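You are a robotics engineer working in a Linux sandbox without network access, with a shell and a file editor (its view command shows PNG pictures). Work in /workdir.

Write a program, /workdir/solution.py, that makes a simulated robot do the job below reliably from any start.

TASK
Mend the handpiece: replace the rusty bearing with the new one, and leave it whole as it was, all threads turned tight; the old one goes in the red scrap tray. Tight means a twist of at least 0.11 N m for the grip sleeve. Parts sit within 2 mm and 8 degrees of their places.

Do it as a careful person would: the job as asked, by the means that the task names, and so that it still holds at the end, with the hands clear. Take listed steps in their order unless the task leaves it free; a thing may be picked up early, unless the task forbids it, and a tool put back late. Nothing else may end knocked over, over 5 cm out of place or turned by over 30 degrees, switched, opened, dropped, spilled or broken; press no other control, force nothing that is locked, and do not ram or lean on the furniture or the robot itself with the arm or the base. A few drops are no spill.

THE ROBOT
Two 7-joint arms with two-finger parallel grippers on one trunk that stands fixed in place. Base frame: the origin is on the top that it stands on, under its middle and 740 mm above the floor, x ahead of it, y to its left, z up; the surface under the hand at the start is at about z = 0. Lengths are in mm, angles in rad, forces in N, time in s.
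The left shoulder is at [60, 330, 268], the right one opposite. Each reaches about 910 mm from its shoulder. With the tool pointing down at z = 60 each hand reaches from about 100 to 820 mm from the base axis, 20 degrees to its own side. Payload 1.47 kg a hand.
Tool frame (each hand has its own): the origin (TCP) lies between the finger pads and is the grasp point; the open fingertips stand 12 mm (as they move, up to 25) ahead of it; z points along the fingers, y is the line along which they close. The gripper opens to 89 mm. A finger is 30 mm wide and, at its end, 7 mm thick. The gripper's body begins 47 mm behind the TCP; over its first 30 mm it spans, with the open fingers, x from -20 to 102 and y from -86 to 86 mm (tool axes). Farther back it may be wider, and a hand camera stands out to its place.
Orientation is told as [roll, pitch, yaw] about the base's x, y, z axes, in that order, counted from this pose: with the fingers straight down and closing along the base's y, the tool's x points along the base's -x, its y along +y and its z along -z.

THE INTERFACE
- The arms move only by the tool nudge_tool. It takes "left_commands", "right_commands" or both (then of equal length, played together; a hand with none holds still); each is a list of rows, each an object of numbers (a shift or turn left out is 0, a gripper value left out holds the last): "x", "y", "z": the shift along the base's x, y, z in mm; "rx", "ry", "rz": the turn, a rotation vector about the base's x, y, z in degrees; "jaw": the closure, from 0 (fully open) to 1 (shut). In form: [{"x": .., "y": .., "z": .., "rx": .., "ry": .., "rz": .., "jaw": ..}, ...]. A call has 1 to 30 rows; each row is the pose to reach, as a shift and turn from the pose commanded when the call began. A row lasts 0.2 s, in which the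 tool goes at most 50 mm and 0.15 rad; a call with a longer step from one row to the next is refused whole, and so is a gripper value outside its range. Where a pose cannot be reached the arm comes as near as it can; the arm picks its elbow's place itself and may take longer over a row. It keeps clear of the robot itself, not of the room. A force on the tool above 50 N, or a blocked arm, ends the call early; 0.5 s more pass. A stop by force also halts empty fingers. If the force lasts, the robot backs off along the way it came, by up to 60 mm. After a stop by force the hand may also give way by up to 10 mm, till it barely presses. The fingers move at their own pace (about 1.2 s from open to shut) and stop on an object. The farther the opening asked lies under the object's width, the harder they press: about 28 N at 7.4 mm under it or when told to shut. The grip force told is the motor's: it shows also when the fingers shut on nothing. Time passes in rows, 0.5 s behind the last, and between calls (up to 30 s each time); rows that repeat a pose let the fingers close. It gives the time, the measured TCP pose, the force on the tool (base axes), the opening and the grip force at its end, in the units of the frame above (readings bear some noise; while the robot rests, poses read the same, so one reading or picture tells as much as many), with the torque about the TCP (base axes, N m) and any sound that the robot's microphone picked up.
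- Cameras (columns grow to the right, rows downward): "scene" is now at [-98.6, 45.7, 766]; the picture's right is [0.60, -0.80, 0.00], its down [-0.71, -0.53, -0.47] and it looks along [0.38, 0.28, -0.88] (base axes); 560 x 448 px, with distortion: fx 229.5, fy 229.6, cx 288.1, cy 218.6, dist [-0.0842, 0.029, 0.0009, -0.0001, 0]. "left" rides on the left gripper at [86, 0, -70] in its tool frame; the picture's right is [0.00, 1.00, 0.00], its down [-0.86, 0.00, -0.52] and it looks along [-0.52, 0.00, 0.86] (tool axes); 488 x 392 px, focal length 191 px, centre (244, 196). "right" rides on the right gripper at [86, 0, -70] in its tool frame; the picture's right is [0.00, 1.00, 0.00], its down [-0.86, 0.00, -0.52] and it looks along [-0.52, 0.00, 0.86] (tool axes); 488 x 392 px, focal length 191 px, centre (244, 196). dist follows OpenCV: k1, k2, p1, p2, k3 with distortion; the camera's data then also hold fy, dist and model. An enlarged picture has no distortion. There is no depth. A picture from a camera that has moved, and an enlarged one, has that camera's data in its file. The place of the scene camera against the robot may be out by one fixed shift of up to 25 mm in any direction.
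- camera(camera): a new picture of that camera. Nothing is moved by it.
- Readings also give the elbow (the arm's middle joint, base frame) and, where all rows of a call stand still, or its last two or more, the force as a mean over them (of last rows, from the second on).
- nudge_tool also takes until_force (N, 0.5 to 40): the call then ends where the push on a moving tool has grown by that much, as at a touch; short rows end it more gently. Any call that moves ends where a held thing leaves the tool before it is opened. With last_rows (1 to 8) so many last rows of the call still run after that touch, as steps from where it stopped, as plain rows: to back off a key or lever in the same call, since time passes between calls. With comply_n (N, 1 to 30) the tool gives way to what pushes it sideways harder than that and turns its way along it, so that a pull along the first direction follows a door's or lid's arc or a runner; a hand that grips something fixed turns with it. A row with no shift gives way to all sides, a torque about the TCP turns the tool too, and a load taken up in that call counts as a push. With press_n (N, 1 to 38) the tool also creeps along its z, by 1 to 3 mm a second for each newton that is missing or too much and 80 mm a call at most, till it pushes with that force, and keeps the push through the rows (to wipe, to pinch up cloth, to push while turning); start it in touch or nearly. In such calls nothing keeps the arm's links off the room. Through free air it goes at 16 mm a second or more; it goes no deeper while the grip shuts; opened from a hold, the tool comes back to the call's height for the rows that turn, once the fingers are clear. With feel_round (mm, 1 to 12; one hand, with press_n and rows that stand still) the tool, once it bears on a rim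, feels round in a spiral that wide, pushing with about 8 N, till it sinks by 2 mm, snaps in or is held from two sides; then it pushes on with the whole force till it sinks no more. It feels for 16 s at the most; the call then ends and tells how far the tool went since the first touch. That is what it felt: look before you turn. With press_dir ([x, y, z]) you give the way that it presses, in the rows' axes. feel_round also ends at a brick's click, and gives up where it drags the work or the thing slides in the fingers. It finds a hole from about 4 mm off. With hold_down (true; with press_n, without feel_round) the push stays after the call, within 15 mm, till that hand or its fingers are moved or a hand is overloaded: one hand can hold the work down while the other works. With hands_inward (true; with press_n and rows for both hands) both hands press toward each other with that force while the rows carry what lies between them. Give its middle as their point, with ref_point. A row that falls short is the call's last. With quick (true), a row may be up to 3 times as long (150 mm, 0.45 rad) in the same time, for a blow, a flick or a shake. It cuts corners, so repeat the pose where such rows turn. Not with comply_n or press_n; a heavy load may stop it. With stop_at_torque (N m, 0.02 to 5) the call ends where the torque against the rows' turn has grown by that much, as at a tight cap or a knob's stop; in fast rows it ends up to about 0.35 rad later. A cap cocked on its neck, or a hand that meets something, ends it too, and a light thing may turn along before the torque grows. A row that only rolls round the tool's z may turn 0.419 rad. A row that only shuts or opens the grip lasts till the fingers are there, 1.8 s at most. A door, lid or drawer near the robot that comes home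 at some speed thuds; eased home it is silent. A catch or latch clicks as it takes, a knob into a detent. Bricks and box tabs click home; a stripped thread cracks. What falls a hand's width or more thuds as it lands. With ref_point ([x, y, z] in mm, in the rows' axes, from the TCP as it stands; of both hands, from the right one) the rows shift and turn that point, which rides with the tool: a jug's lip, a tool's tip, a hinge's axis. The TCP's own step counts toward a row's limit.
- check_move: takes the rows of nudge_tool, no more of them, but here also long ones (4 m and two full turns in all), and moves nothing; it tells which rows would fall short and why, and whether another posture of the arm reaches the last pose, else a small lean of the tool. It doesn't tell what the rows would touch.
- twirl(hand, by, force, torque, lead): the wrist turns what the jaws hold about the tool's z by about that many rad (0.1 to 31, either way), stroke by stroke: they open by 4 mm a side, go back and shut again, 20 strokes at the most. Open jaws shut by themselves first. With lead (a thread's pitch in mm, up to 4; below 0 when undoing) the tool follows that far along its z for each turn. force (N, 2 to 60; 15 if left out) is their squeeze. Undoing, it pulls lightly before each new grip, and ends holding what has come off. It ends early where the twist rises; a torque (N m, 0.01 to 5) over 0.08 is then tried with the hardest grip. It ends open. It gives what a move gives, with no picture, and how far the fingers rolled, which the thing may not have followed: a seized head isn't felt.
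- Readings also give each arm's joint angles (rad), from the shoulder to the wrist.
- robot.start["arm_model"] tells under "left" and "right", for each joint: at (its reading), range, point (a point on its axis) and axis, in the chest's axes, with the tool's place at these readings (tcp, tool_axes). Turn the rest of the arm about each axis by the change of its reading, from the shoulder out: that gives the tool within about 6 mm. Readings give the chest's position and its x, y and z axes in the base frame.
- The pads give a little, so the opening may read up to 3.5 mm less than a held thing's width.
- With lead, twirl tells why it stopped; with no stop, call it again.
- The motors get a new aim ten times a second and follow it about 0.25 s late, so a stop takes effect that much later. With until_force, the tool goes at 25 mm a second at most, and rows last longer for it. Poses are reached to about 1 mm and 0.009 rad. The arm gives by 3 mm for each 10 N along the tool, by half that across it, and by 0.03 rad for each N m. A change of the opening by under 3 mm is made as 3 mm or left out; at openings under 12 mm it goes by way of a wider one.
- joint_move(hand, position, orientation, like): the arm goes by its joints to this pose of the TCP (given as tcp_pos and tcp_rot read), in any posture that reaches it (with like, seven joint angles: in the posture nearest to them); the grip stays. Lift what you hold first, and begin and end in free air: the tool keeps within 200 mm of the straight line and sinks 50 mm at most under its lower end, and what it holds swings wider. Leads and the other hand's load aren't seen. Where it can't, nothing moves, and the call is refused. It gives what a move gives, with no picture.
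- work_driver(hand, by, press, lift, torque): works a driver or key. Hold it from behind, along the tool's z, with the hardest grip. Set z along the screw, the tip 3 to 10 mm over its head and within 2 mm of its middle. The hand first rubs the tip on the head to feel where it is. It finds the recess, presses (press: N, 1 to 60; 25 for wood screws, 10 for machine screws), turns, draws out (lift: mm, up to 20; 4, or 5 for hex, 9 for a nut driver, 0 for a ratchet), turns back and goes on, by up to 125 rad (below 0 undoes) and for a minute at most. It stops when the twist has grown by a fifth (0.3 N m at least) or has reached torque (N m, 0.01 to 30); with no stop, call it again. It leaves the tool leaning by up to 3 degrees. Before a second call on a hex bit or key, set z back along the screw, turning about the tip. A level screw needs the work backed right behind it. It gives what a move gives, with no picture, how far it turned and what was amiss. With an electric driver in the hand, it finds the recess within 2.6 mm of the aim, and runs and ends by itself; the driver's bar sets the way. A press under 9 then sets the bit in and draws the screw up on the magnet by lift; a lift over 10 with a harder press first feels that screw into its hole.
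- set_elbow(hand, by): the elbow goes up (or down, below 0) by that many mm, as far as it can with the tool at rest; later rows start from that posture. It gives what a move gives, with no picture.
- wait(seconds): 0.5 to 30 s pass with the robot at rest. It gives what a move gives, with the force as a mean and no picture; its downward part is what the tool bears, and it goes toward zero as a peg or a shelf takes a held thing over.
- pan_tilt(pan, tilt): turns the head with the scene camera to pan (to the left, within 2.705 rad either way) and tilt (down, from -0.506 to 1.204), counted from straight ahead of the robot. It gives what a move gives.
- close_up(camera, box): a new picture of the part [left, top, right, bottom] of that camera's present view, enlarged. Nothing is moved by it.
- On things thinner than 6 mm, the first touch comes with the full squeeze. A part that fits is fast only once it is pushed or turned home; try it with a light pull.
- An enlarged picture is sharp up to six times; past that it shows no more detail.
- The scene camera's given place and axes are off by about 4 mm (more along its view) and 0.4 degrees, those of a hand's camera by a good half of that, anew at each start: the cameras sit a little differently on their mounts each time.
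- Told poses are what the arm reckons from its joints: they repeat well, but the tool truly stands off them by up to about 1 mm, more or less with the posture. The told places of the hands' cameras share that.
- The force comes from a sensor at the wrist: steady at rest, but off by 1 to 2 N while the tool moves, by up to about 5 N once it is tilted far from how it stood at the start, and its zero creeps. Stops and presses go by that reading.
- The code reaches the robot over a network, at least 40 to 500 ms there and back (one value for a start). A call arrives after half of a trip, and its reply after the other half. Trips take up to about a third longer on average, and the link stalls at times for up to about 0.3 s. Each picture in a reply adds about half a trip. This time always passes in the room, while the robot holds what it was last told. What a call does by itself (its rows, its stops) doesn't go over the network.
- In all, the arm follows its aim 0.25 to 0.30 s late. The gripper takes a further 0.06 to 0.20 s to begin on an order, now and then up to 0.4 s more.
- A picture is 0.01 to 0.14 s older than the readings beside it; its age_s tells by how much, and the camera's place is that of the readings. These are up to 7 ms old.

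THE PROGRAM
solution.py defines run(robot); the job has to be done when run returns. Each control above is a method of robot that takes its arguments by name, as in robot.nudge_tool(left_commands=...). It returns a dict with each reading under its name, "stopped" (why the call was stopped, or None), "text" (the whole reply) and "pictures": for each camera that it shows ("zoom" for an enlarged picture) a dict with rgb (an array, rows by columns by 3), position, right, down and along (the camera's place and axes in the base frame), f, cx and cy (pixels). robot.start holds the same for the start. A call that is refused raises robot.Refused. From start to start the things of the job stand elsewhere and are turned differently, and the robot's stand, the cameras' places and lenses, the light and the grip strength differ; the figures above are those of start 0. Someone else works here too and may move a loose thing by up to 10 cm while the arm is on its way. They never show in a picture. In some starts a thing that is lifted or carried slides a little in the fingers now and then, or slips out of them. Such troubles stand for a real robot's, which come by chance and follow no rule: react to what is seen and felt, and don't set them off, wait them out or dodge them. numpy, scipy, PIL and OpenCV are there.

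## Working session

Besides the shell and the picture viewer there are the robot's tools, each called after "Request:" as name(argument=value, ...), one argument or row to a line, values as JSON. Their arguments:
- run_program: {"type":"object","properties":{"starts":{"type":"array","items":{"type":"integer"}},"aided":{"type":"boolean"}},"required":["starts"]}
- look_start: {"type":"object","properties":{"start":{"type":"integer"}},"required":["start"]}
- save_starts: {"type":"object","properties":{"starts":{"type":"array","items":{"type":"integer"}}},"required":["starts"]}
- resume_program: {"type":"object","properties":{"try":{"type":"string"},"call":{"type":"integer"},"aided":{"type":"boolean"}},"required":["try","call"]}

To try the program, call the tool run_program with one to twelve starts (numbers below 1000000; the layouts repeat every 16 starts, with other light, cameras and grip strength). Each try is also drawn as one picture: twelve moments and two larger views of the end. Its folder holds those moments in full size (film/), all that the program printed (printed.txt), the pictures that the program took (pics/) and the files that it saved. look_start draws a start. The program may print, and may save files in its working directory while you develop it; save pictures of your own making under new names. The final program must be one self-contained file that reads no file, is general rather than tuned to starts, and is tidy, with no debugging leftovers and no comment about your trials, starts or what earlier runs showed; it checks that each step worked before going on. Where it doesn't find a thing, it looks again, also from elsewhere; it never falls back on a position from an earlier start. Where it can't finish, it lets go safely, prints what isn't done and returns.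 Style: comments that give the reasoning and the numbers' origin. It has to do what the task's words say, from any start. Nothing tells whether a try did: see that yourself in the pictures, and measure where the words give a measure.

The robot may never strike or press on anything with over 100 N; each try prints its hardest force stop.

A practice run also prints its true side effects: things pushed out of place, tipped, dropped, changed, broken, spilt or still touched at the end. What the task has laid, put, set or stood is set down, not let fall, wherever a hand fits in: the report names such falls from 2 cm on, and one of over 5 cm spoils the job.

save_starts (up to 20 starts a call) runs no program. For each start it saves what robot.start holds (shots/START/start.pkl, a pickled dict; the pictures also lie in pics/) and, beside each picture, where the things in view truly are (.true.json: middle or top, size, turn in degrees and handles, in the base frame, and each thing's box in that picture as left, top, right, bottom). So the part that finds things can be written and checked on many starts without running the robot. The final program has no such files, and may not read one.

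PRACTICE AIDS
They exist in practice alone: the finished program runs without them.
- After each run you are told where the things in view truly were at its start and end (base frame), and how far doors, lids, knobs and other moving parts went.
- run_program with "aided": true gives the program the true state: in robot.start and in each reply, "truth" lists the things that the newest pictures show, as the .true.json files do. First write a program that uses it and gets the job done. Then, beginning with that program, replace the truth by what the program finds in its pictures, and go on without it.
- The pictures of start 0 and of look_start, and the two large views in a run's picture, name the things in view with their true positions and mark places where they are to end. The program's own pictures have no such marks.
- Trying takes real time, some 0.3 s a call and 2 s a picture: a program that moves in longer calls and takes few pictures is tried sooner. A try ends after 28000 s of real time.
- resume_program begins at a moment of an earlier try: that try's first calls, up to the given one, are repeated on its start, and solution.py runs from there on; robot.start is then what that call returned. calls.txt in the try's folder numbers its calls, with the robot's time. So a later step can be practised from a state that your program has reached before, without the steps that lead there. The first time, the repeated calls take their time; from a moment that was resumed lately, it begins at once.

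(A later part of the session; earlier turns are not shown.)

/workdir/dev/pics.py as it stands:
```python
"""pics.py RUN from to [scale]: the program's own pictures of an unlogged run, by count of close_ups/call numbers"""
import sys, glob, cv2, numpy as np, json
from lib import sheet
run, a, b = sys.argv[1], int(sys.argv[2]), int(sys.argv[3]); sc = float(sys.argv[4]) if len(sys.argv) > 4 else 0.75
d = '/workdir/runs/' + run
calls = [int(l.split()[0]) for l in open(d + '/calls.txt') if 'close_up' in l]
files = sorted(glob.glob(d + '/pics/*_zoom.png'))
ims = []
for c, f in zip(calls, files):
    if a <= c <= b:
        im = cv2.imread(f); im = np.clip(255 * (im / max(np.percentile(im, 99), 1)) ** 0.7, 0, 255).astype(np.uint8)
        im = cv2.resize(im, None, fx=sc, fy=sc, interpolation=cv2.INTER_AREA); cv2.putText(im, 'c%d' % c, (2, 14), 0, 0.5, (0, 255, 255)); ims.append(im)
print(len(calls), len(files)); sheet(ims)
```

```bash
cd /workdir && cp dev/final_076.py solution.py; grep -v "^  l t\|^view" runs/079_start93/log.txt | cut -c1-190 | head -110; grep -A9 "low take" runs/079_start93/log.txt | cut -c1-200
```

```text
   TURN {'centre': [406.0, 292.0, 32.0], 'size': [25.0, 24.0, 64.0], 'yaw': -51.0, 'tilt': 0, 'foot_top_z': [0.0, 64.0]}
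   TRUE trimming bur [330, 333, 36] tilt 0; grip sleeve [406, 292, 32] tilt 0; dust cap [393, 96, 5] tilt 0; scrap [351, 201, 4] tilt None; upper articulator frame [403, -50, 10] tilt 0; yel
#### state 3 call 0 take off the rusty bearing
==== step remove rusty bearing 5
stance [265.15, 222.14, 120.0] 0.0 0.0 -0.0 30.0 30
   TRUE rusty bearing [265, 222, 127] tilt 0
axis [0.19, 0.37, 0.0] 0.79
stance [265.16, 222.36, 120.0] 0.0 0.0 -0.0 30.0 30
height rusty bearing [0.0, 0.01, 123.81] 0.68
   TRUE rusty bearing [265, 222, 127] tilt 1
   TRUE rusty bearing [265, 222, 129] tilt 1
   TRUE rusty bearing [265, 222, 131] tilt 0
   TRUE rusty bearing [265, 222, 133] tilt 0
   TRUE rusty bearing [265, 222, 136] tilt 0
   TRUE rusty bearing [265, 222, 138] tilt 0
   TRUE rusty bearing [265, 222, 140] tilt 1
   TRUE rusty bearing [265, 222, 142] tilt 0
   TRUE rusty bearing [265, 222, 145] tilt 0
ease 0.6 142.3:0.1(3) 142.6:-7.6(3) 144.8:-8.7(3) 147.3:-11.5(3) 149.3:-8.3(3) 151.6:-10.1(1) 153.8:-9.2(1) 156.3:-9.1(3) 158.3:-9.1(3) 160.7:-9.2(1)
height rusty bearing [-0.24, -0.46, 142.18] 0.63
   TRUE rusty bearing [265, 222, 146] tilt 0
   TRUE rusty bearing [265, 222, 147] tilt 0
   TRUE rusty bearing [265, 222, 150] tilt 0
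   TRUE rusty bearing [265, 222, 152] tilt 0
   TRUE rusty bearing [265, 222, 154] tilt 0
   TRUE rusty bearing [265, 222, 156] tilt 0
   TRUE rusty bearing [265, 222, 159] tilt 0
ease 0.6 160.6:0.1(2) 160.8:-4.6(4) 162.3:-10.7(2) 164.8:-9.1(1) 167.4:-9.5(1) 169.5:-9.5(1) 171.8:-9.2(1) 174.0:-9.4(1)
height rusty bearing [-0.16, -0.3, 155.9] 0.71
   TRUE rusty bearing [265, 222, 160] tilt 0
   TRUE rusty bearing [265, 222, 165] tilt 0
   TRUE rusty bearing [265, 222, 168] tilt 1
ease 0.6 174.4:-0.1(0) 174.7:-5.4(3) 180.8:-0.2(0) 183.3:0.0(0)
   TRUE rusty bearing [265, 222, 180] tilt 1
stance [352.0, 204.0, 29.0] -0.15 0.0 -0.31 10.47 10.47
   TRUE rusty bearing [265, 221, 223] tilt 1
   TRUE rusty bearing [352, 205, 223] tilt 1
   TRUE rusty bearing [353, 204, 223] tilt 1
   TRUE new bearing [300, 363, 21] tilt 0; brass collar [390, 36, 4] tilt 0
tray again [350.0, 202.0, 0.0] 0.86
   TRUE rusty bearing [363, 208, 75] tilt 1
   TRUE rusty bearing [357, 214, 10] tilt 90
   TRUE rusty bearing [358, 214, 10] tilt 90
@@@@ dropped
TROUBLE the part has left the fingers
==== step remove rusty bearing 4
tray speck [344.8, 161.81, 4.0] 0.33
speck [358.3, 238.5, 0.0] [359.77, 248.76, 10.5] 0.4
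speck [332.3, 214.5, 0.0] [321.93, 215.46, 10.5] 0.41
speck [342.3, 162.5, 0.0] [353.53, 159.05, 10.5] 0.8
tray speck [355.58, 243.86, 4.0] 0.33
speck [336.3, 170.5, 0.0] [342.16, 161.38, 10.5] 0.45
speck [322.3, 184.5, 0.0] [313.08, 191.07, 10.5] 0.31
speck [386.3, 206.5, 0.0] [395.31, 202.9, 10.5] 0.51
speck [354.3, 238.5, 0.0] [347.32, 242.18, 10.5] 0.84
speck [456.03, 15.87, 0.0] [448.36, 18.57, 6.5] 0.39
speck [458.03, -2.13, 0.0] [457.43, -4.69, 2.5] 0.36
speck [406.03, 323.87, 0.0] [402.33, 311.87, 6.5] 0.72
speck [458.75, 434.53, 0.0] [459.34, 437.88, 6.5] 0.38
speck [434.75, 430.53, 0.0] [435.31, 423.79, 6.5] 0.22
speck [358.75, 216.53, 0.0] [358.55, 215.09, 10.5] 0.77
tray fit [352.38, 202.77, 0.0] 46.97 0.77
stance [357.81, 214.5, 29.0] -0.4 0.0 45 -26.38 0.99
tips 0.1 shift -8
   TRUE rusty bearing [358, 215, 10] tilt 90
   TRUE rusty bearing [358, 215, 24] tilt 90
   TRUE rusty bearing [358, 214, 36] tilt 90
fallen rusty bearing lonely False plumb True squared True ahead 1.0
stance [352.38, 202.77, 29.0] -0.15 0.0 -0.31 10.96 10.96
   TRUE rusty bearing [357, 215, 218] tilt 90
   TRUE rusty bearing [345, 207, 218] tilt 90
   TRUE rusty bearing [346, 207, 218] tilt 90
tray again [350.38, 202.77, 0.0] 0.84
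   TRUE rusty bearing [352, 201, 218] tilt 90
   TRUE rusty bearing [352, 202, 90] tilt 90
   TRUE rusty bearing [352, 202, 35] tilt 90
   TRUE rusty bearing [352, 201, 27] tilt 90
   TRUE rusty bearing [352, 201, 10] tilt 90
set down rusty bearing 9.95 4.0 8.83
   TRUE rusty bearing [352, 201, 11] tilt 90
   TRUE rusty bearing [352, 201, 10] tilt 90
in tray [352.48, 201.03, 10.5] 0.78
#### state 2 call 175 fit the new bearing
==== step install new bearing 5
stance [299.16, 361.23, 37.0] -1.23 0.0 -2.45 11.3 11.3
board again [311.16, 337.23, 0.0] 0.74
board fits [0.17, 0.2, 0.78, 0.2]
standing new bearing [300.51, 362.22, 18.0] [0.08, -0.23, 0.0] 0.95
   TRUE new bearing [300, 362, 21] tilt 0
   TRUE new bearing [300, 363, 47] tilt 0
stance [265.16, 222.36, 120.0] 0.0 0.0 -0.0 30.0 30
   TRUE new bearing [300, 363, 185] tilt 0
   TRUE new bearing [266, 222, 183] tilt 0
held new bearing [0.35, -0.01, 19.48] 0.91 was [0.35, -0.0, 19.5]
   TRUE new bearing [264, 223, 179] tilt 0
   TRUE new bearing [265, 223, 179] tilt 0
   TRUE new bearing [264, 223, 179] tilt 1
   TRUE new bearing [264, 223, 179] tilt 0
axis [-0.01, -0.01, -0.0] 0.75
   TRUE new bearing [265, 223, 168] tilt 0
   TRUE new bearing [265, 222, 162] tilt 0
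entry new bearing [0.0, 0.0, 0.0] 159.92
   TRUE new bearing [265, 222, 161] tilt 0
ease 0.4 179.4:0.7(0) 179.0:5.8(2) 177.8:7.4(2)
   TRUE new bearing [265, 222, 160] tilt 0
   TRUE new bearing [265, 222, 160] tilt 1
   TRUE new bearing [265, 222, 159] tilt 1
   TRUE new bearing [265, 222, 158] tilt 1
ease 0.4 177.5:3.5(1) 177.1:9.4(3) 176.0:8.8(3) 174.4:11.6(4)
   TRUE new bearing [265, 222, 157] tilt 0
@@@@ low take
  l t1373 c239 [390.8, 36.3, 48.2] b-59 tilt [3.0, -1.0] F [0.2, -0.1, 0.4] q137 [0.1, 0.6, -0.1] w 26.4 
  l t1375 c240 [391.0, 36.4, 25.1] b-59 tilt [3.0, -1.0] F [-0.1, -0.4, 2.0] q137 [0.1, 0.6, -0.0] w 26.4 
   TRUE brass collar [391, 37, 4] tilt 0
  l t1377 c241 [391.0, 36.5, 25.2] b-59 tilt [1.0, -2.0] F [0.3, 0.2, 1.1] q137 [0.1, 0.6, -0.0] w 12.0 
   TRUE brass collar [390, 36, 30] tilt 0
  l t1380 c242 [390.4, 36.3, 51.0] b-59 tilt [1.0, -2.0] F [0.0, -0.1, 0.1] q137 [0.1, 0.6, -0.1] w 12.0 
stance [264.97, 221.98, 120.0] 0.0 -0.0 -0.0 30.0 30
   TRUE brass collar [391, 37, 180] tilt 0
  l t1382 c243 [390.6, 36.9, 201.3] b-59 tilt [1.0, -2.0] F [0.2, -0.2, 0.5] q137 [0.0, 0.7, -0.4] w 12.0 
```

```bash
cd /workdir && ./py dev/final.py && awk 'length>120' solution.py | head; grep -n "LOG\|#DEV\|RESUME\|KEEP" solution.py | head; cp solution.py dev/final_080.py; rm -rf dev/src_080; cp -r src dev/src_080; diff dev/final_076.py solution.py
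```

```text
unused edges eye
once __call__
1756 lines
1022a1023,1028
>     def specks_in_tray(self, part):
>         """The tray's dark corners outdo any speck in it, so look over its floor for the part's own shape."""
>         floor = Pose(at(self.tray.origin, TRAY_FLOOR), self.tray.axes)
>         found = fit(self.arm.look(floor.origin, 60), alone(part.shape), floor, np.r_[TRAY.half - 7, 0, 0, 0, 0])
>         return [at(found.origin, 0)] if found.match > 0.38 else []
> 
1025c1031,1032
<         known = [*self.obstacles(None), *[(x, y, 2, BOARD_TOP) for x, y, _ in self.board(PLATE.edges(None)[0])]]
---
>         others = self.obstacles(None)
>         known = [*others, *[(x, y, 2, BOARD_TOP) for x, y, _ in self.board(PLATE.edges(None)[0])]]
1027,1028c1034,1037
<             fits = []
<             for speck in Plan(self.arm.look(spot, 190), spot, 170, 5).specks(7, known):
---
>             specks, fits = Plan(self.arm.look(spot, 190), spot, 170, 5).specks(7, known), []
>             if apart(spot, self.tray.origin) < 120 and not part.long:
>                 specks = self.specks_in_tray(part) + specks
>             for speck in specks:
1030,1035c1039,1044
<                 fits.append(self.resting_fits(close, part, speck, 6 + part.shape.height / 2)[0])
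<                 if fits[-1].match > 0.62:
<                     break
<             # A fit may have strayed onto a known part nearby, and one ring is much like another.
<             fits = [pose for pose in fits if pose.match > 0.42
<                     and all(apart(pose.origin, thing) > thing[2] + 1 for thing in self.obstacles(None))]
---
>                 pose = self.resting_fits(close, part, speck, 6 + part.shape.height / 2)[0]
>                 # A fit may have strayed onto a known part nearby, and one ring is much like another.
>                 if pose.match > 0.42 and all(apart(pose.origin, thing) > thing[2] + 1 for thing in others):
>                     fits.append(pose)
>                     if pose.match > 0.62:
>                         break
1121c1130,1133
<             raise self.barring('the fingers met something on the way to the %s' % part.name)
---
>             # The tool stands off its told place by up to 1 mm, so at the very end the fingertips may meet the ground.
>             if arm.tcp[2] > goal[2] + 1.2:
>                 raise self.barring('the fingers met something on the way to the %s' % part.name)
>             arm.move(arm.aim + 0.5 * UP, rest=1)
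1497,1498c1509,1511
<         self.parked[OLD] = self.see_standing(OLD, at(place, TRAY_FLOOR), 14)
<         if self.parked[OLD] is None:
---
>         found = self.resting_fits(self.arm.look(at(place, TRAY_FLOOR), 26), OLD, place, 14)[0]
>         self.parked[OLD] = at(found.origin, TRAY_FLOOR)
>         if found.match < 0.35:    # brown on red has faint edges
```

Request:
run_program(
  starts=[152,153,154,155,156,157,158,159,160,161,162,163],
)

```text
start 152: the program ran to its end; ended at 966 s after 474 calls; force stops 0; side effects: none; picture: runs/080_start152/film.png
truly, at the start (base frame, mm): new bearing middle [211.0, 295.0, 21.0], turned -84.0 degrees; grip sleeve middle [265.0, 172.0, 118.0], turned -90.0 degrees; dust cap middle [265.0, 172.0, 156.0], turned -90.0 degrees; scrap top [302.0, 82.0, 4.0], turned -132.0 degrees
truly, at the end (base frame, mm): new bearing middle [265.0, 172.0, 127.0], turned -107.0 degrees; trimming bur middle [265.0, 172.0, 169.0], turned -60.0 degrees; grip sleeve middle [265.0, 172.0, 118.0], turned 29.0 degrees; dust cap middle [265.0, 172.0, 156.0], turned -97.0 degrees; scrap top [302.0, 82.0, 4.0], turned -132.0 degrees; red scrap tray middle [302.0, 82.0, 10.0], turned -132.0 degrees; parts board middle [229.0, 275.0, 13.0], turned -83.0 degrees; handpiece leaflet middle [584.0, 172.0, 133.0], turned -90.0 degrees
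Done: the new bearing is in, the handpiece is whole and tight, the old bearing is in the tray.

start 153: the program ran to its end; ended at 1026 s after 444 calls; force stops 0; side effects: none; picture: runs/080_start153/film.png
truly, at the start (base frame, mm): trimming bur middle [165.0, 172.0, 169.0], turned -90.0 degrees; grip sleeve middle [165.0, 172.0, 118.0], turned -90.0 degrees; dust cap middle [165.0, 172.0, 156.0], turned -90.0 degrees; scrap top [223.0, 96.0, 4.0], turned -143.0 degrees; handpiece leaflet middle [507.0, 167.0, 133.0], turned -90.0 degrees
truly, at the end (base frame, mm): trimming bur middle [165.0, 172.0, 169.0], turned -36.0 degrees; grip sleeve middle [165.0, 172.0, 118.0], turned -115.0 degrees; dust cap middle [165.0, 172.0, 156.0], turned -92.0 degrees; scrap top [223.0, 96.0, 4.0], turned -143.0 degrees; red scrap tray middle [223.0, 96.0, 10.0], turned -143.0 degrees; parts board middle [70.0, 180.0, 13.0], turned -84.0 degrees; plaster mould middle [155.0, -651.0, 14.0], turned -90.0 degrees; guide pin middle [314.0, -554.0, 61.0], turned -90.0 degrees; gold flask bottom middle [155.0, -773.0, 17.0], turned -90.0 degrees; yellow lower cast middle [149.0, -57.0, 17.0], turned -90.0 degrees
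Done: the new bearing is in, the handpiece is whole and tight, the old bearing is in the tray.

start 154: the program ran to its end; ended at 949 s after 512 calls; force stops 0; side effects: none; picture: runs/080_start154/film.png
truly, at the start (base frame, mm): trimming bur middle [265.0, 222.0, 169.0], turned -90.0 degrees; grip sleeve middle [265.0, 222.0, 118.0], turned -90.0 degrees; dust cap middle [265.0, 222.0, 156.0], turned -90.0 degrees; scrap top [180.0, 204.0, 4.0], turned -161.0 degrees; yellow lower cast middle [249.0, -7.0, 17.0], turned -90.0 degrees
truly, at the end (base frame, mm): trimming bur middle [265.0, 222.0, 169.0], turned -96.0 degrees; grip sleeve middle [265.0, 222.0, 118.0], turned -88.0 degrees; dust cap middle [265.0, 222.0, 156.0], turned 61.0 degrees; rusty bearing middle [176.0, 202.0, 7.0], turned -115.0 degrees; scrap top [181.0, 204.0, 4.0], turned -161.0 degrees; red scrap tray middle [181.0, 204.0, 10.0], turned -161.0 degrees; parts board middle [336.0, 357.0, 13.0], turned -87.0 degrees; handpiece leaflet middle [584.0, 222.0, 133.0], turned -90.0 degrees
Done: the new bearing is in, the handpiece is whole and tight, the old bearing is in the tray.

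start 155: the program ran to its end; ended at 1049 s after 575 calls; force stops 0; side effects: none; picture: runs/080_start155/film.png
truly, at the start (base frame, mm): trimming bur middle [265.0, 172.0, 169.0], turned -90.0 degrees; grip sleeve middle [265.0, 172.0, 118.0], turned -90.0 degrees; dust cap middle [265.0, 172.0, 156.0], turned -90.0 degrees; scrap top [228.0, 82.0, 4.0], turned 140.0 degrees; parts board middle [347.0, 210.0, 13.0], turned -63.0 degrees; yellow lower cast middle [249.0, -57.0, 17.0], turned -90.0 degrees
truly, at the end (base frame, mm): trimming bur middle [265.0, 172.0, 169.0], turned -104.0 degrees; grip sleeve middle [265.0, 172.0, 118.0], turned -119.0 degrees; dust cap middle [265.0, 172.0, 156.0], turned -89.0 degrees; scrap top [228.0, 82.0, 4.0], turned 140.0 degrees; parts board middle [347.0, 212.0, 13.0], turned -63.0 degrees; red scrap tray middle [228.0, 82.0, 10.0], turned 140.0 degrees; handpiece leaflet middle [584.0, 172.0, 133.0], turned -90.0 degrees
Done: the new bearing is in, the handpiece is whole and tight, the old bearing is in the tray.

start 156: the program ran to its end; ended at 981 s after 479 calls; force stops 0; side effects: none; picture: runs/080_start156/film.png
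truly, at the start (base frame, mm): trimming bur middle [265.0, 172.0, 169.0], turned -90.0 degrees; grip sleeve middle [265.0, 172.0, 118.0], turned -90.0 degrees; dust cap middle [265.0, 172.0, 156.0], turned -90.0 degrees; scrap top [265.0, 59.0, 4.0], turned -90.0 degrees; red scrap tray middle [265.0, 59.0, 10.0], turned -90.0 degrees; yellow lower cast middle [249.0, -57.0, 17.0], turned -90.0 degrees; upper articulator frame middle [403.0, -100.0, 10.0], turned -90.0 degrees; handpiece leaflet middle [584.0, 172.0, 133.0], turned -90.0 degrees; parts board middle [374.0, 221.0, 13.0], turned -85.0 degrees; black mounting plate middle [250.0, -152.0, 7.0], turned -90.0 degrees
truly, at the end (base frame, mm): trimming bur middle [265.0, 172.0, 169.0], turned -96.0 degrees; grip sleeve middle [265.0, 172.0, 118.0], turned -82.0 degrees; dust cap middle [265.0, 172.0, 156.0], turned -88.0 degrees; scrap top [265.0, 59.0, 4.0], turned -90.0 degrees; red scrap tray middle [265.0, 59.0, 10.0], turned -90.0 degrees; parts board middle [374.0, 221.0, 13.0], turned -86.0 degrees; handpiece leaflet middle [584.0, 172.0, 133.0], turned -90.0 degrees
Done: the new bearing is in, the handpiece is whole and tight, the old bearing is in the tray.

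start 157: the program ran to its end; ended at 901 s after 504 calls; force stops 0; side effects: none; picture: runs/080_start157/film.png
truly, at the start (base frame, mm): trimming bur middle [265.0, 222.0, 169.0], turned -90.0 degrees; grip sleeve middle [265.0, 222.0, 118.0], turned -90.0 degrees; dust cap middle [265.0, 222.0, 156.0], turned -90.0 degrees; scrap top [351.0, 201.0, 4.0], turned -133.0 degrees; parts board middle [310.0, 336.0, 13.0], turned -105.0 degrees
truly, at the end (base frame, mm): trimming bur middle [265.0, 222.0, 169.0], turned -93.0 degrees; grip sleeve middle [265.0, 222.0, 118.0], turned -91.0 degrees; dust cap middle [265.0, 222.0, 156.0], turned 60.0 degrees; scrap top [351.0, 201.0, 4.0], turned -133.0 degrees; red scrap tray middle [351.0, 201.0, 10.0], turned -133.0 degrees; parts board middle [310.0, 336.0, 13.0], turned -105.0 degrees; handpiece leaflet middle [584.0, 222.0, 133.0], turned -90.0 degrees
Done: the new bearing is in, the handpiece is whole and tight, the old bearing is in the tray.

start 158: the program ran to its end; ended at 877 s after 459 calls; force stops 0; side effects: none; picture: runs/080_start158/film.png
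truly, at the start (base frame, mm): new bearing middle [234.0, 321.0, 21.0], turned -109.0 degrees; trimming bur middle [265.0, 172.0, 169.0], turned -90.0 degrees; grip sleeve middle [265.0, 172.0, 118.0], turned -90.0 degrees; dust cap middle [265.0, 172.0, 156.0], turned -90.0 degrees; scrap top [199.0, 114.0, 4.0], turned -81.0 degrees; yellow lower cast middle [249.0, -57.0, 17.0], turned -90.0 degrees
truly, at the end (base frame, mm): new bearing middle [265.0, 172.0, 127.0], turned -146.0 degrees; trimming bur middle [265.0, 172.0, 169.0], turned -109.0 degrees; grip sleeve middle [265.0, 172.0, 118.0], turned -111.0 degrees; dust cap middle [265.0, 172.0, 156.0], turned -79.0 degrees; scrap top [199.0, 114.0, 4.0], turned -81.0 degrees; red scrap tray middle [199.0, 114.0, 10.0], turned -81.0 degrees; parts board middle [241.0, 295.0, 13.0], turned -109.0 degrees; handpiece leaflet middle [584.0, 172.0, 133.0], turned -90.0 degrees
Done: the new bearing is in, the handpiece is whole and tight, the old bearing is in the tray.

start 159: the program ran to its end; ended at 995 s after 531 calls; force stops 0; side effects: none; picture: runs/080_start159/film.png
truly, at the start (base frame, mm): new bearing middle [191.0, 319.0, 21.0], turned -93.0 degrees; trimming bur middle [265.0, 172.0, 169.0], turned -90.0 degrees; grip sleeve middle [265.0, 172.0, 118.0], turned -90.0 degrees; dust cap middle [265.0, 172.0, 156.0], turned -90.0 degrees; scrap top [351.0, 194.0, 4.0], turned -9.0 degrees; parts board middle [206.0, 296.0, 13.0], turned -93.0 degrees; red scrap tray middle [351.0, 194.0, 10.0], turned -9.0 degrees; handpiece leaflet middle [584.0, 172.0, 133.0], turned -90.0 degrees
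truly, at the end (base frame, mm): new bearing middle [265.0, 172.0, 127.0], turned -45.0 degrees; trimming bur middle [265.0, 172.0, 169.0], turned -103.0 degrees; grip sleeve middle [265.0, 172.0, 118.0], turned -86.0 degrees; dust cap middle [265.0, 172.0, 156.0], turned 26.0 degrees; scrap top [351.0, 194.0, 4.0], turned -9.0 degrees; red scrap tray middle [351.0, 194.0, 10.0], turned -9.0 degrees; parts board middle [205.0, 296.0, 13.0], turned -93.0 degrees; handpiece leaflet middle [584.0, 172.0, 133.0], turned -90.0 degrees
Done: the new bearing is in, the handpiece is whole and tight, the old bearing is in the tray.

start 160: the program ran to its end; ended at 906 s after 454 calls; force stops 0; side effects: none; picture: runs/080_start160/film.png
truly, at the start (base frame, mm): new bearing middle [158.0, 237.0, 21.0], turned -82.0 degrees; trimming bur middle [265.0, 172.0, 169.0], turned -90.0 degrees; grip sleeve middle [265.0, 172.0, 118.0], turned -90.0 degrees; dust cap middle [265.0, 172.0, 156.0], turned -90.0 degrees; scrap top [225.0, 88.0, 4.0], turned -18.0 degrees; handpiece leaflet middle [584.0, 172.0, 133.0], turned -90.0 degrees; upper articulator frame middle [403.0, -100.0, 10.0], turned -90.0 degrees; yellow lower cast middle [249.0, -57.0, 17.0], turned -90.0 degrees; red scrap tray middle [225.0, 88.0, 10.0], turned -18.0 degrees
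truly, at the end (base frame, mm): new bearing middle [265.0, 172.0, 127.0], turned -73.0 degrees; trimming bur middle [265.0, 172.0, 169.0], turned -105.0 degrees; grip sleeve middle [265.0, 172.0, 118.0], turned -80.0 degrees; dust cap middle [265.0, 172.0, 156.0], turned -134.0 degrees; scrap top [225.0, 88.0, 4.0], turned -18.0 degrees; red scrap tray middle [225.0, 88.0, 10.0], turned -18.0 degrees; parts board middle [178.0, 218.0, 13.0], turned -82.0 degrees; handpiece leaflet middle [584.0, 172.0, 133.0], turned -90.0 degrees; yellow lower cast middle [249.0, -57.0, 17.0], turned -90.0 degrees
Done: the new bearing is in, the handpiece is whole and tight, the old bearing is in the tray.

start 161: the program ran to its end; ended at 2969 s after 1312 calls; force stops 0; side effects: none; picture: runs/080_start161/film.png
truly, at the start (base frame, mm): new bearing middle [214.0, 293.0, 21.0], turned -110.0 degrees; grip sleeve middle [265.0, 172.0, 118.0], turned -90.0 degrees; dust cap middle [265.0, 172.0, 156.0], turned -90.0 degrees; scrap top [187.0, 152.0, 4.0], turned -180.0 degrees
truly, at the end (base frame, mm): grip sleeve middle [326.0, 278.0, 32.0], turned -41.0 degrees; dust cap middle [376.0, 202.0, 5.0], turned 148.0 degrees; scrap top [188.0, 152.0, 4.0], turned -180.0 degrees; red scrap tray middle [188.0, 152.0, 10.0], turned -180.0 degrees
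Stopped: the collar was not found. Not done: take off the collar; take off the rusty bearing; fit the new bearing; fit the collar; fit the grip sleeve; fit the dust cap; fit the bur.

start 162: the program ran to its end; ended at 973 s after 469 calls; force stops 0; side effects: none; picture: runs/080_start162/film.png
truly, at the start (base frame, mm): new bearing middle [291.0, 329.0, 21.0], turned -75.0 degrees; trimming bur middle [265.0, 172.0, 169.0], turned -90.0 degrees; grip sleeve middle [265.0, 172.0, 118.0], turned -90.0 degrees; dust cap middle [265.0, 172.0, 156.0], turned -90.0 degrees; scrap top [350.0, 180.0, 4.0], turned -91.0 degrees; yellow lower cast middle [249.0, -57.0, 17.0], turned -90.0 degrees; red scrap tray middle [350.0, 180.0, 10.0], turned -91.0 degrees; handpiece leaflet middle [584.0, 172.0, 133.0], turned -90.0 degrees; upper articulator frame middle [403.0, -100.0, 10.0], turned -90.0 degrees; black mounting plate middle [250.0, -152.0, 7.0], turned -90.0 degrees
truly, at the end (base frame, mm): new bearing middle [265.0, 172.0, 127.0], turned -72.0 degrees; trimming bur middle [265.0, 172.0, 169.0], turned -105.0 degrees; grip sleeve middle [265.0, 172.0, 118.0], turned -86.0 degrees; dust cap middle [265.0, 172.0, 156.0], turned -89.0 degrees; scrap top [350.0, 180.0, 4.0], turned -91.0 degrees; red scrap tray middle [350.0, 180.0, 10.0], turned -91.0 degrees; parts board middle [312.0, 312.0, 13.0], turned -75.0 degrees; handpiece leaflet middle [584.0, 172.0, 133.0], turned -90.0 degrees
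Done: the new bearing is in, the handpiece is whole and tight, the old bearing is in the tray.

start 163: the program ran to its end; ended at 1026 s after 516 calls; force stops 0; side effects: none; picture: runs/080_start163/film.png
truly, at the start (base frame, mm): trimming bur middle [265.0, 172.0, 169.0], turned -90.0 degrees; grip sleeve middle [265.0, 172.0, 118.0], turned -90.0 degrees; dust cap middle [265.0, 172.0, 156.0], turned -90.0 degrees; scrap top [196.0, 107.0, 4.0], turned 47.0 degrees; parts board middle [310.0, 261.0, 13.0], turned -53.0 degrees
truly, at the end (base frame, mm): trimming bur middle [265.0, 172.0, 169.0], turned -96.0 degrees; grip sleeve middle [265.0, 172.0, 118.0], turned -109.0 degrees; dust cap middle [265.0, 172.0, 156.0], turned -40.0 degrees; scrap top [197.0, 107.0, 4.0], turned 47.0 degrees; red scrap tray middle [197.0, 107.0, 10.0], turned 47.0 degrees; parts board middle [310.0, 261.0, 13.0], turned -53.0 degrees; handpiece leaflet middle [584.0, 172.0, 133.0], turned -90.0 degrees
Done: the new bearing is in, the handpiece is whole and tight, the old bearing is in the tray.
```

```bash
cd /workdir; cmp solution.py dev/final_080.py; for s in $(seq 152 163); do echo $s $(grep -c close_up runs/080_start$s/calls.txt) $(wc -l < runs/080_start$s/calls.txt); done; ./py dev/pics.py 080_start161 90 260 0.5
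```

```text
152 72 474
153 70 444
154 71 512
155 91 575
156 70 479
157 72 504
158 71 459
159 73 531
160 71 454
161 497 1312
162 70 469
163 86 516
497 497
```

View /workdir/pics/m.png

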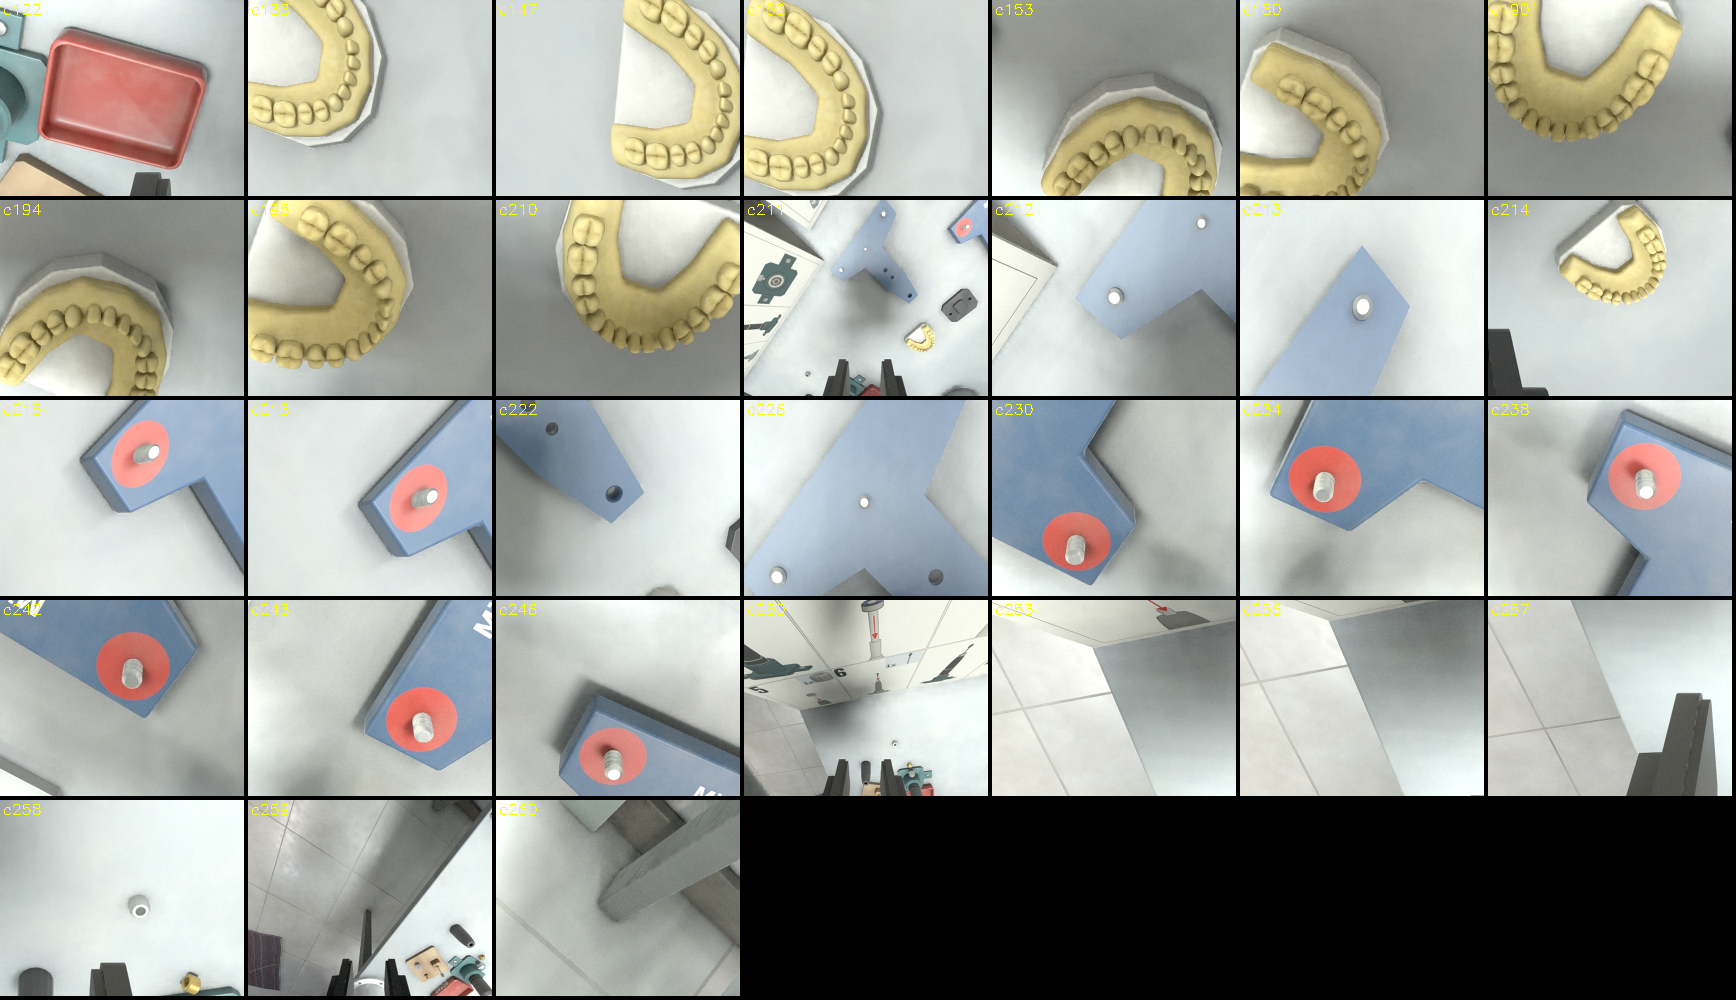

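```bash
cd /workdir; cat dev/pics.py; ls runs/080_start161 | head; ls runs/080_start161/pics | wc -l; cat runs/080_start161/printed.txt | head -30; wc -l src/*
```

```text
"""pics.py RUN from to [scale]: the program's own pictures of an unlogged run, by count of close_ups/call numbers"""
import sys, glob, cv2, numpy as np, json
from lib import sheet
run, a, b = sys.argv[1], int(sys.argv[2]), int(sys.argv[3]); sc = float(sys.argv[4]) if len(sys.argv) > 4 else 0.75
d = '/workdir/runs/' + run
calls = [int(l.split()[0]) for l in open(d + '/calls.txt') if 'close_up' in l]
files = sorted(glob.glob(d + '/pics/*_zoom.png'))
ims = []
for c, f in zip(calls, files):
    if a <= c <= b:
        im = cv2.imread(f); im = np.clip(255 * (im / max(np.percentile(im, 99), 1)) ** 0.7, 0, 255).astype(np.uint8)
        im = cv2.resize(im, None, fx=sc, fy=sc, interpolation=cv2.INTER_AREA); cv2.putText(im, 'c%d' % c, (2, 14), 0, 0.5, (0, 255, 255)); ims.append(im)
print(len(calls), len(files)); sheet(ims)
calls.txt
film
film.png
pics
printed.txt
solution.py
1000
Stopped: the collar was not found. Not done: take off the collar; take off the rusty bearing; fit the new bearing; fit the collar; fit the grip sleeve; fit the dust cap; fit the bur.
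   50 src/a_head.py
   87 src/b_shapes.py
  214 src/c_vision.py
   95 src/d_plan.py
  196 src/e_arm.py
  454 src/f_job.py
  697 src/g_steps.py
    2 src/z_run.py
 1795 total
```

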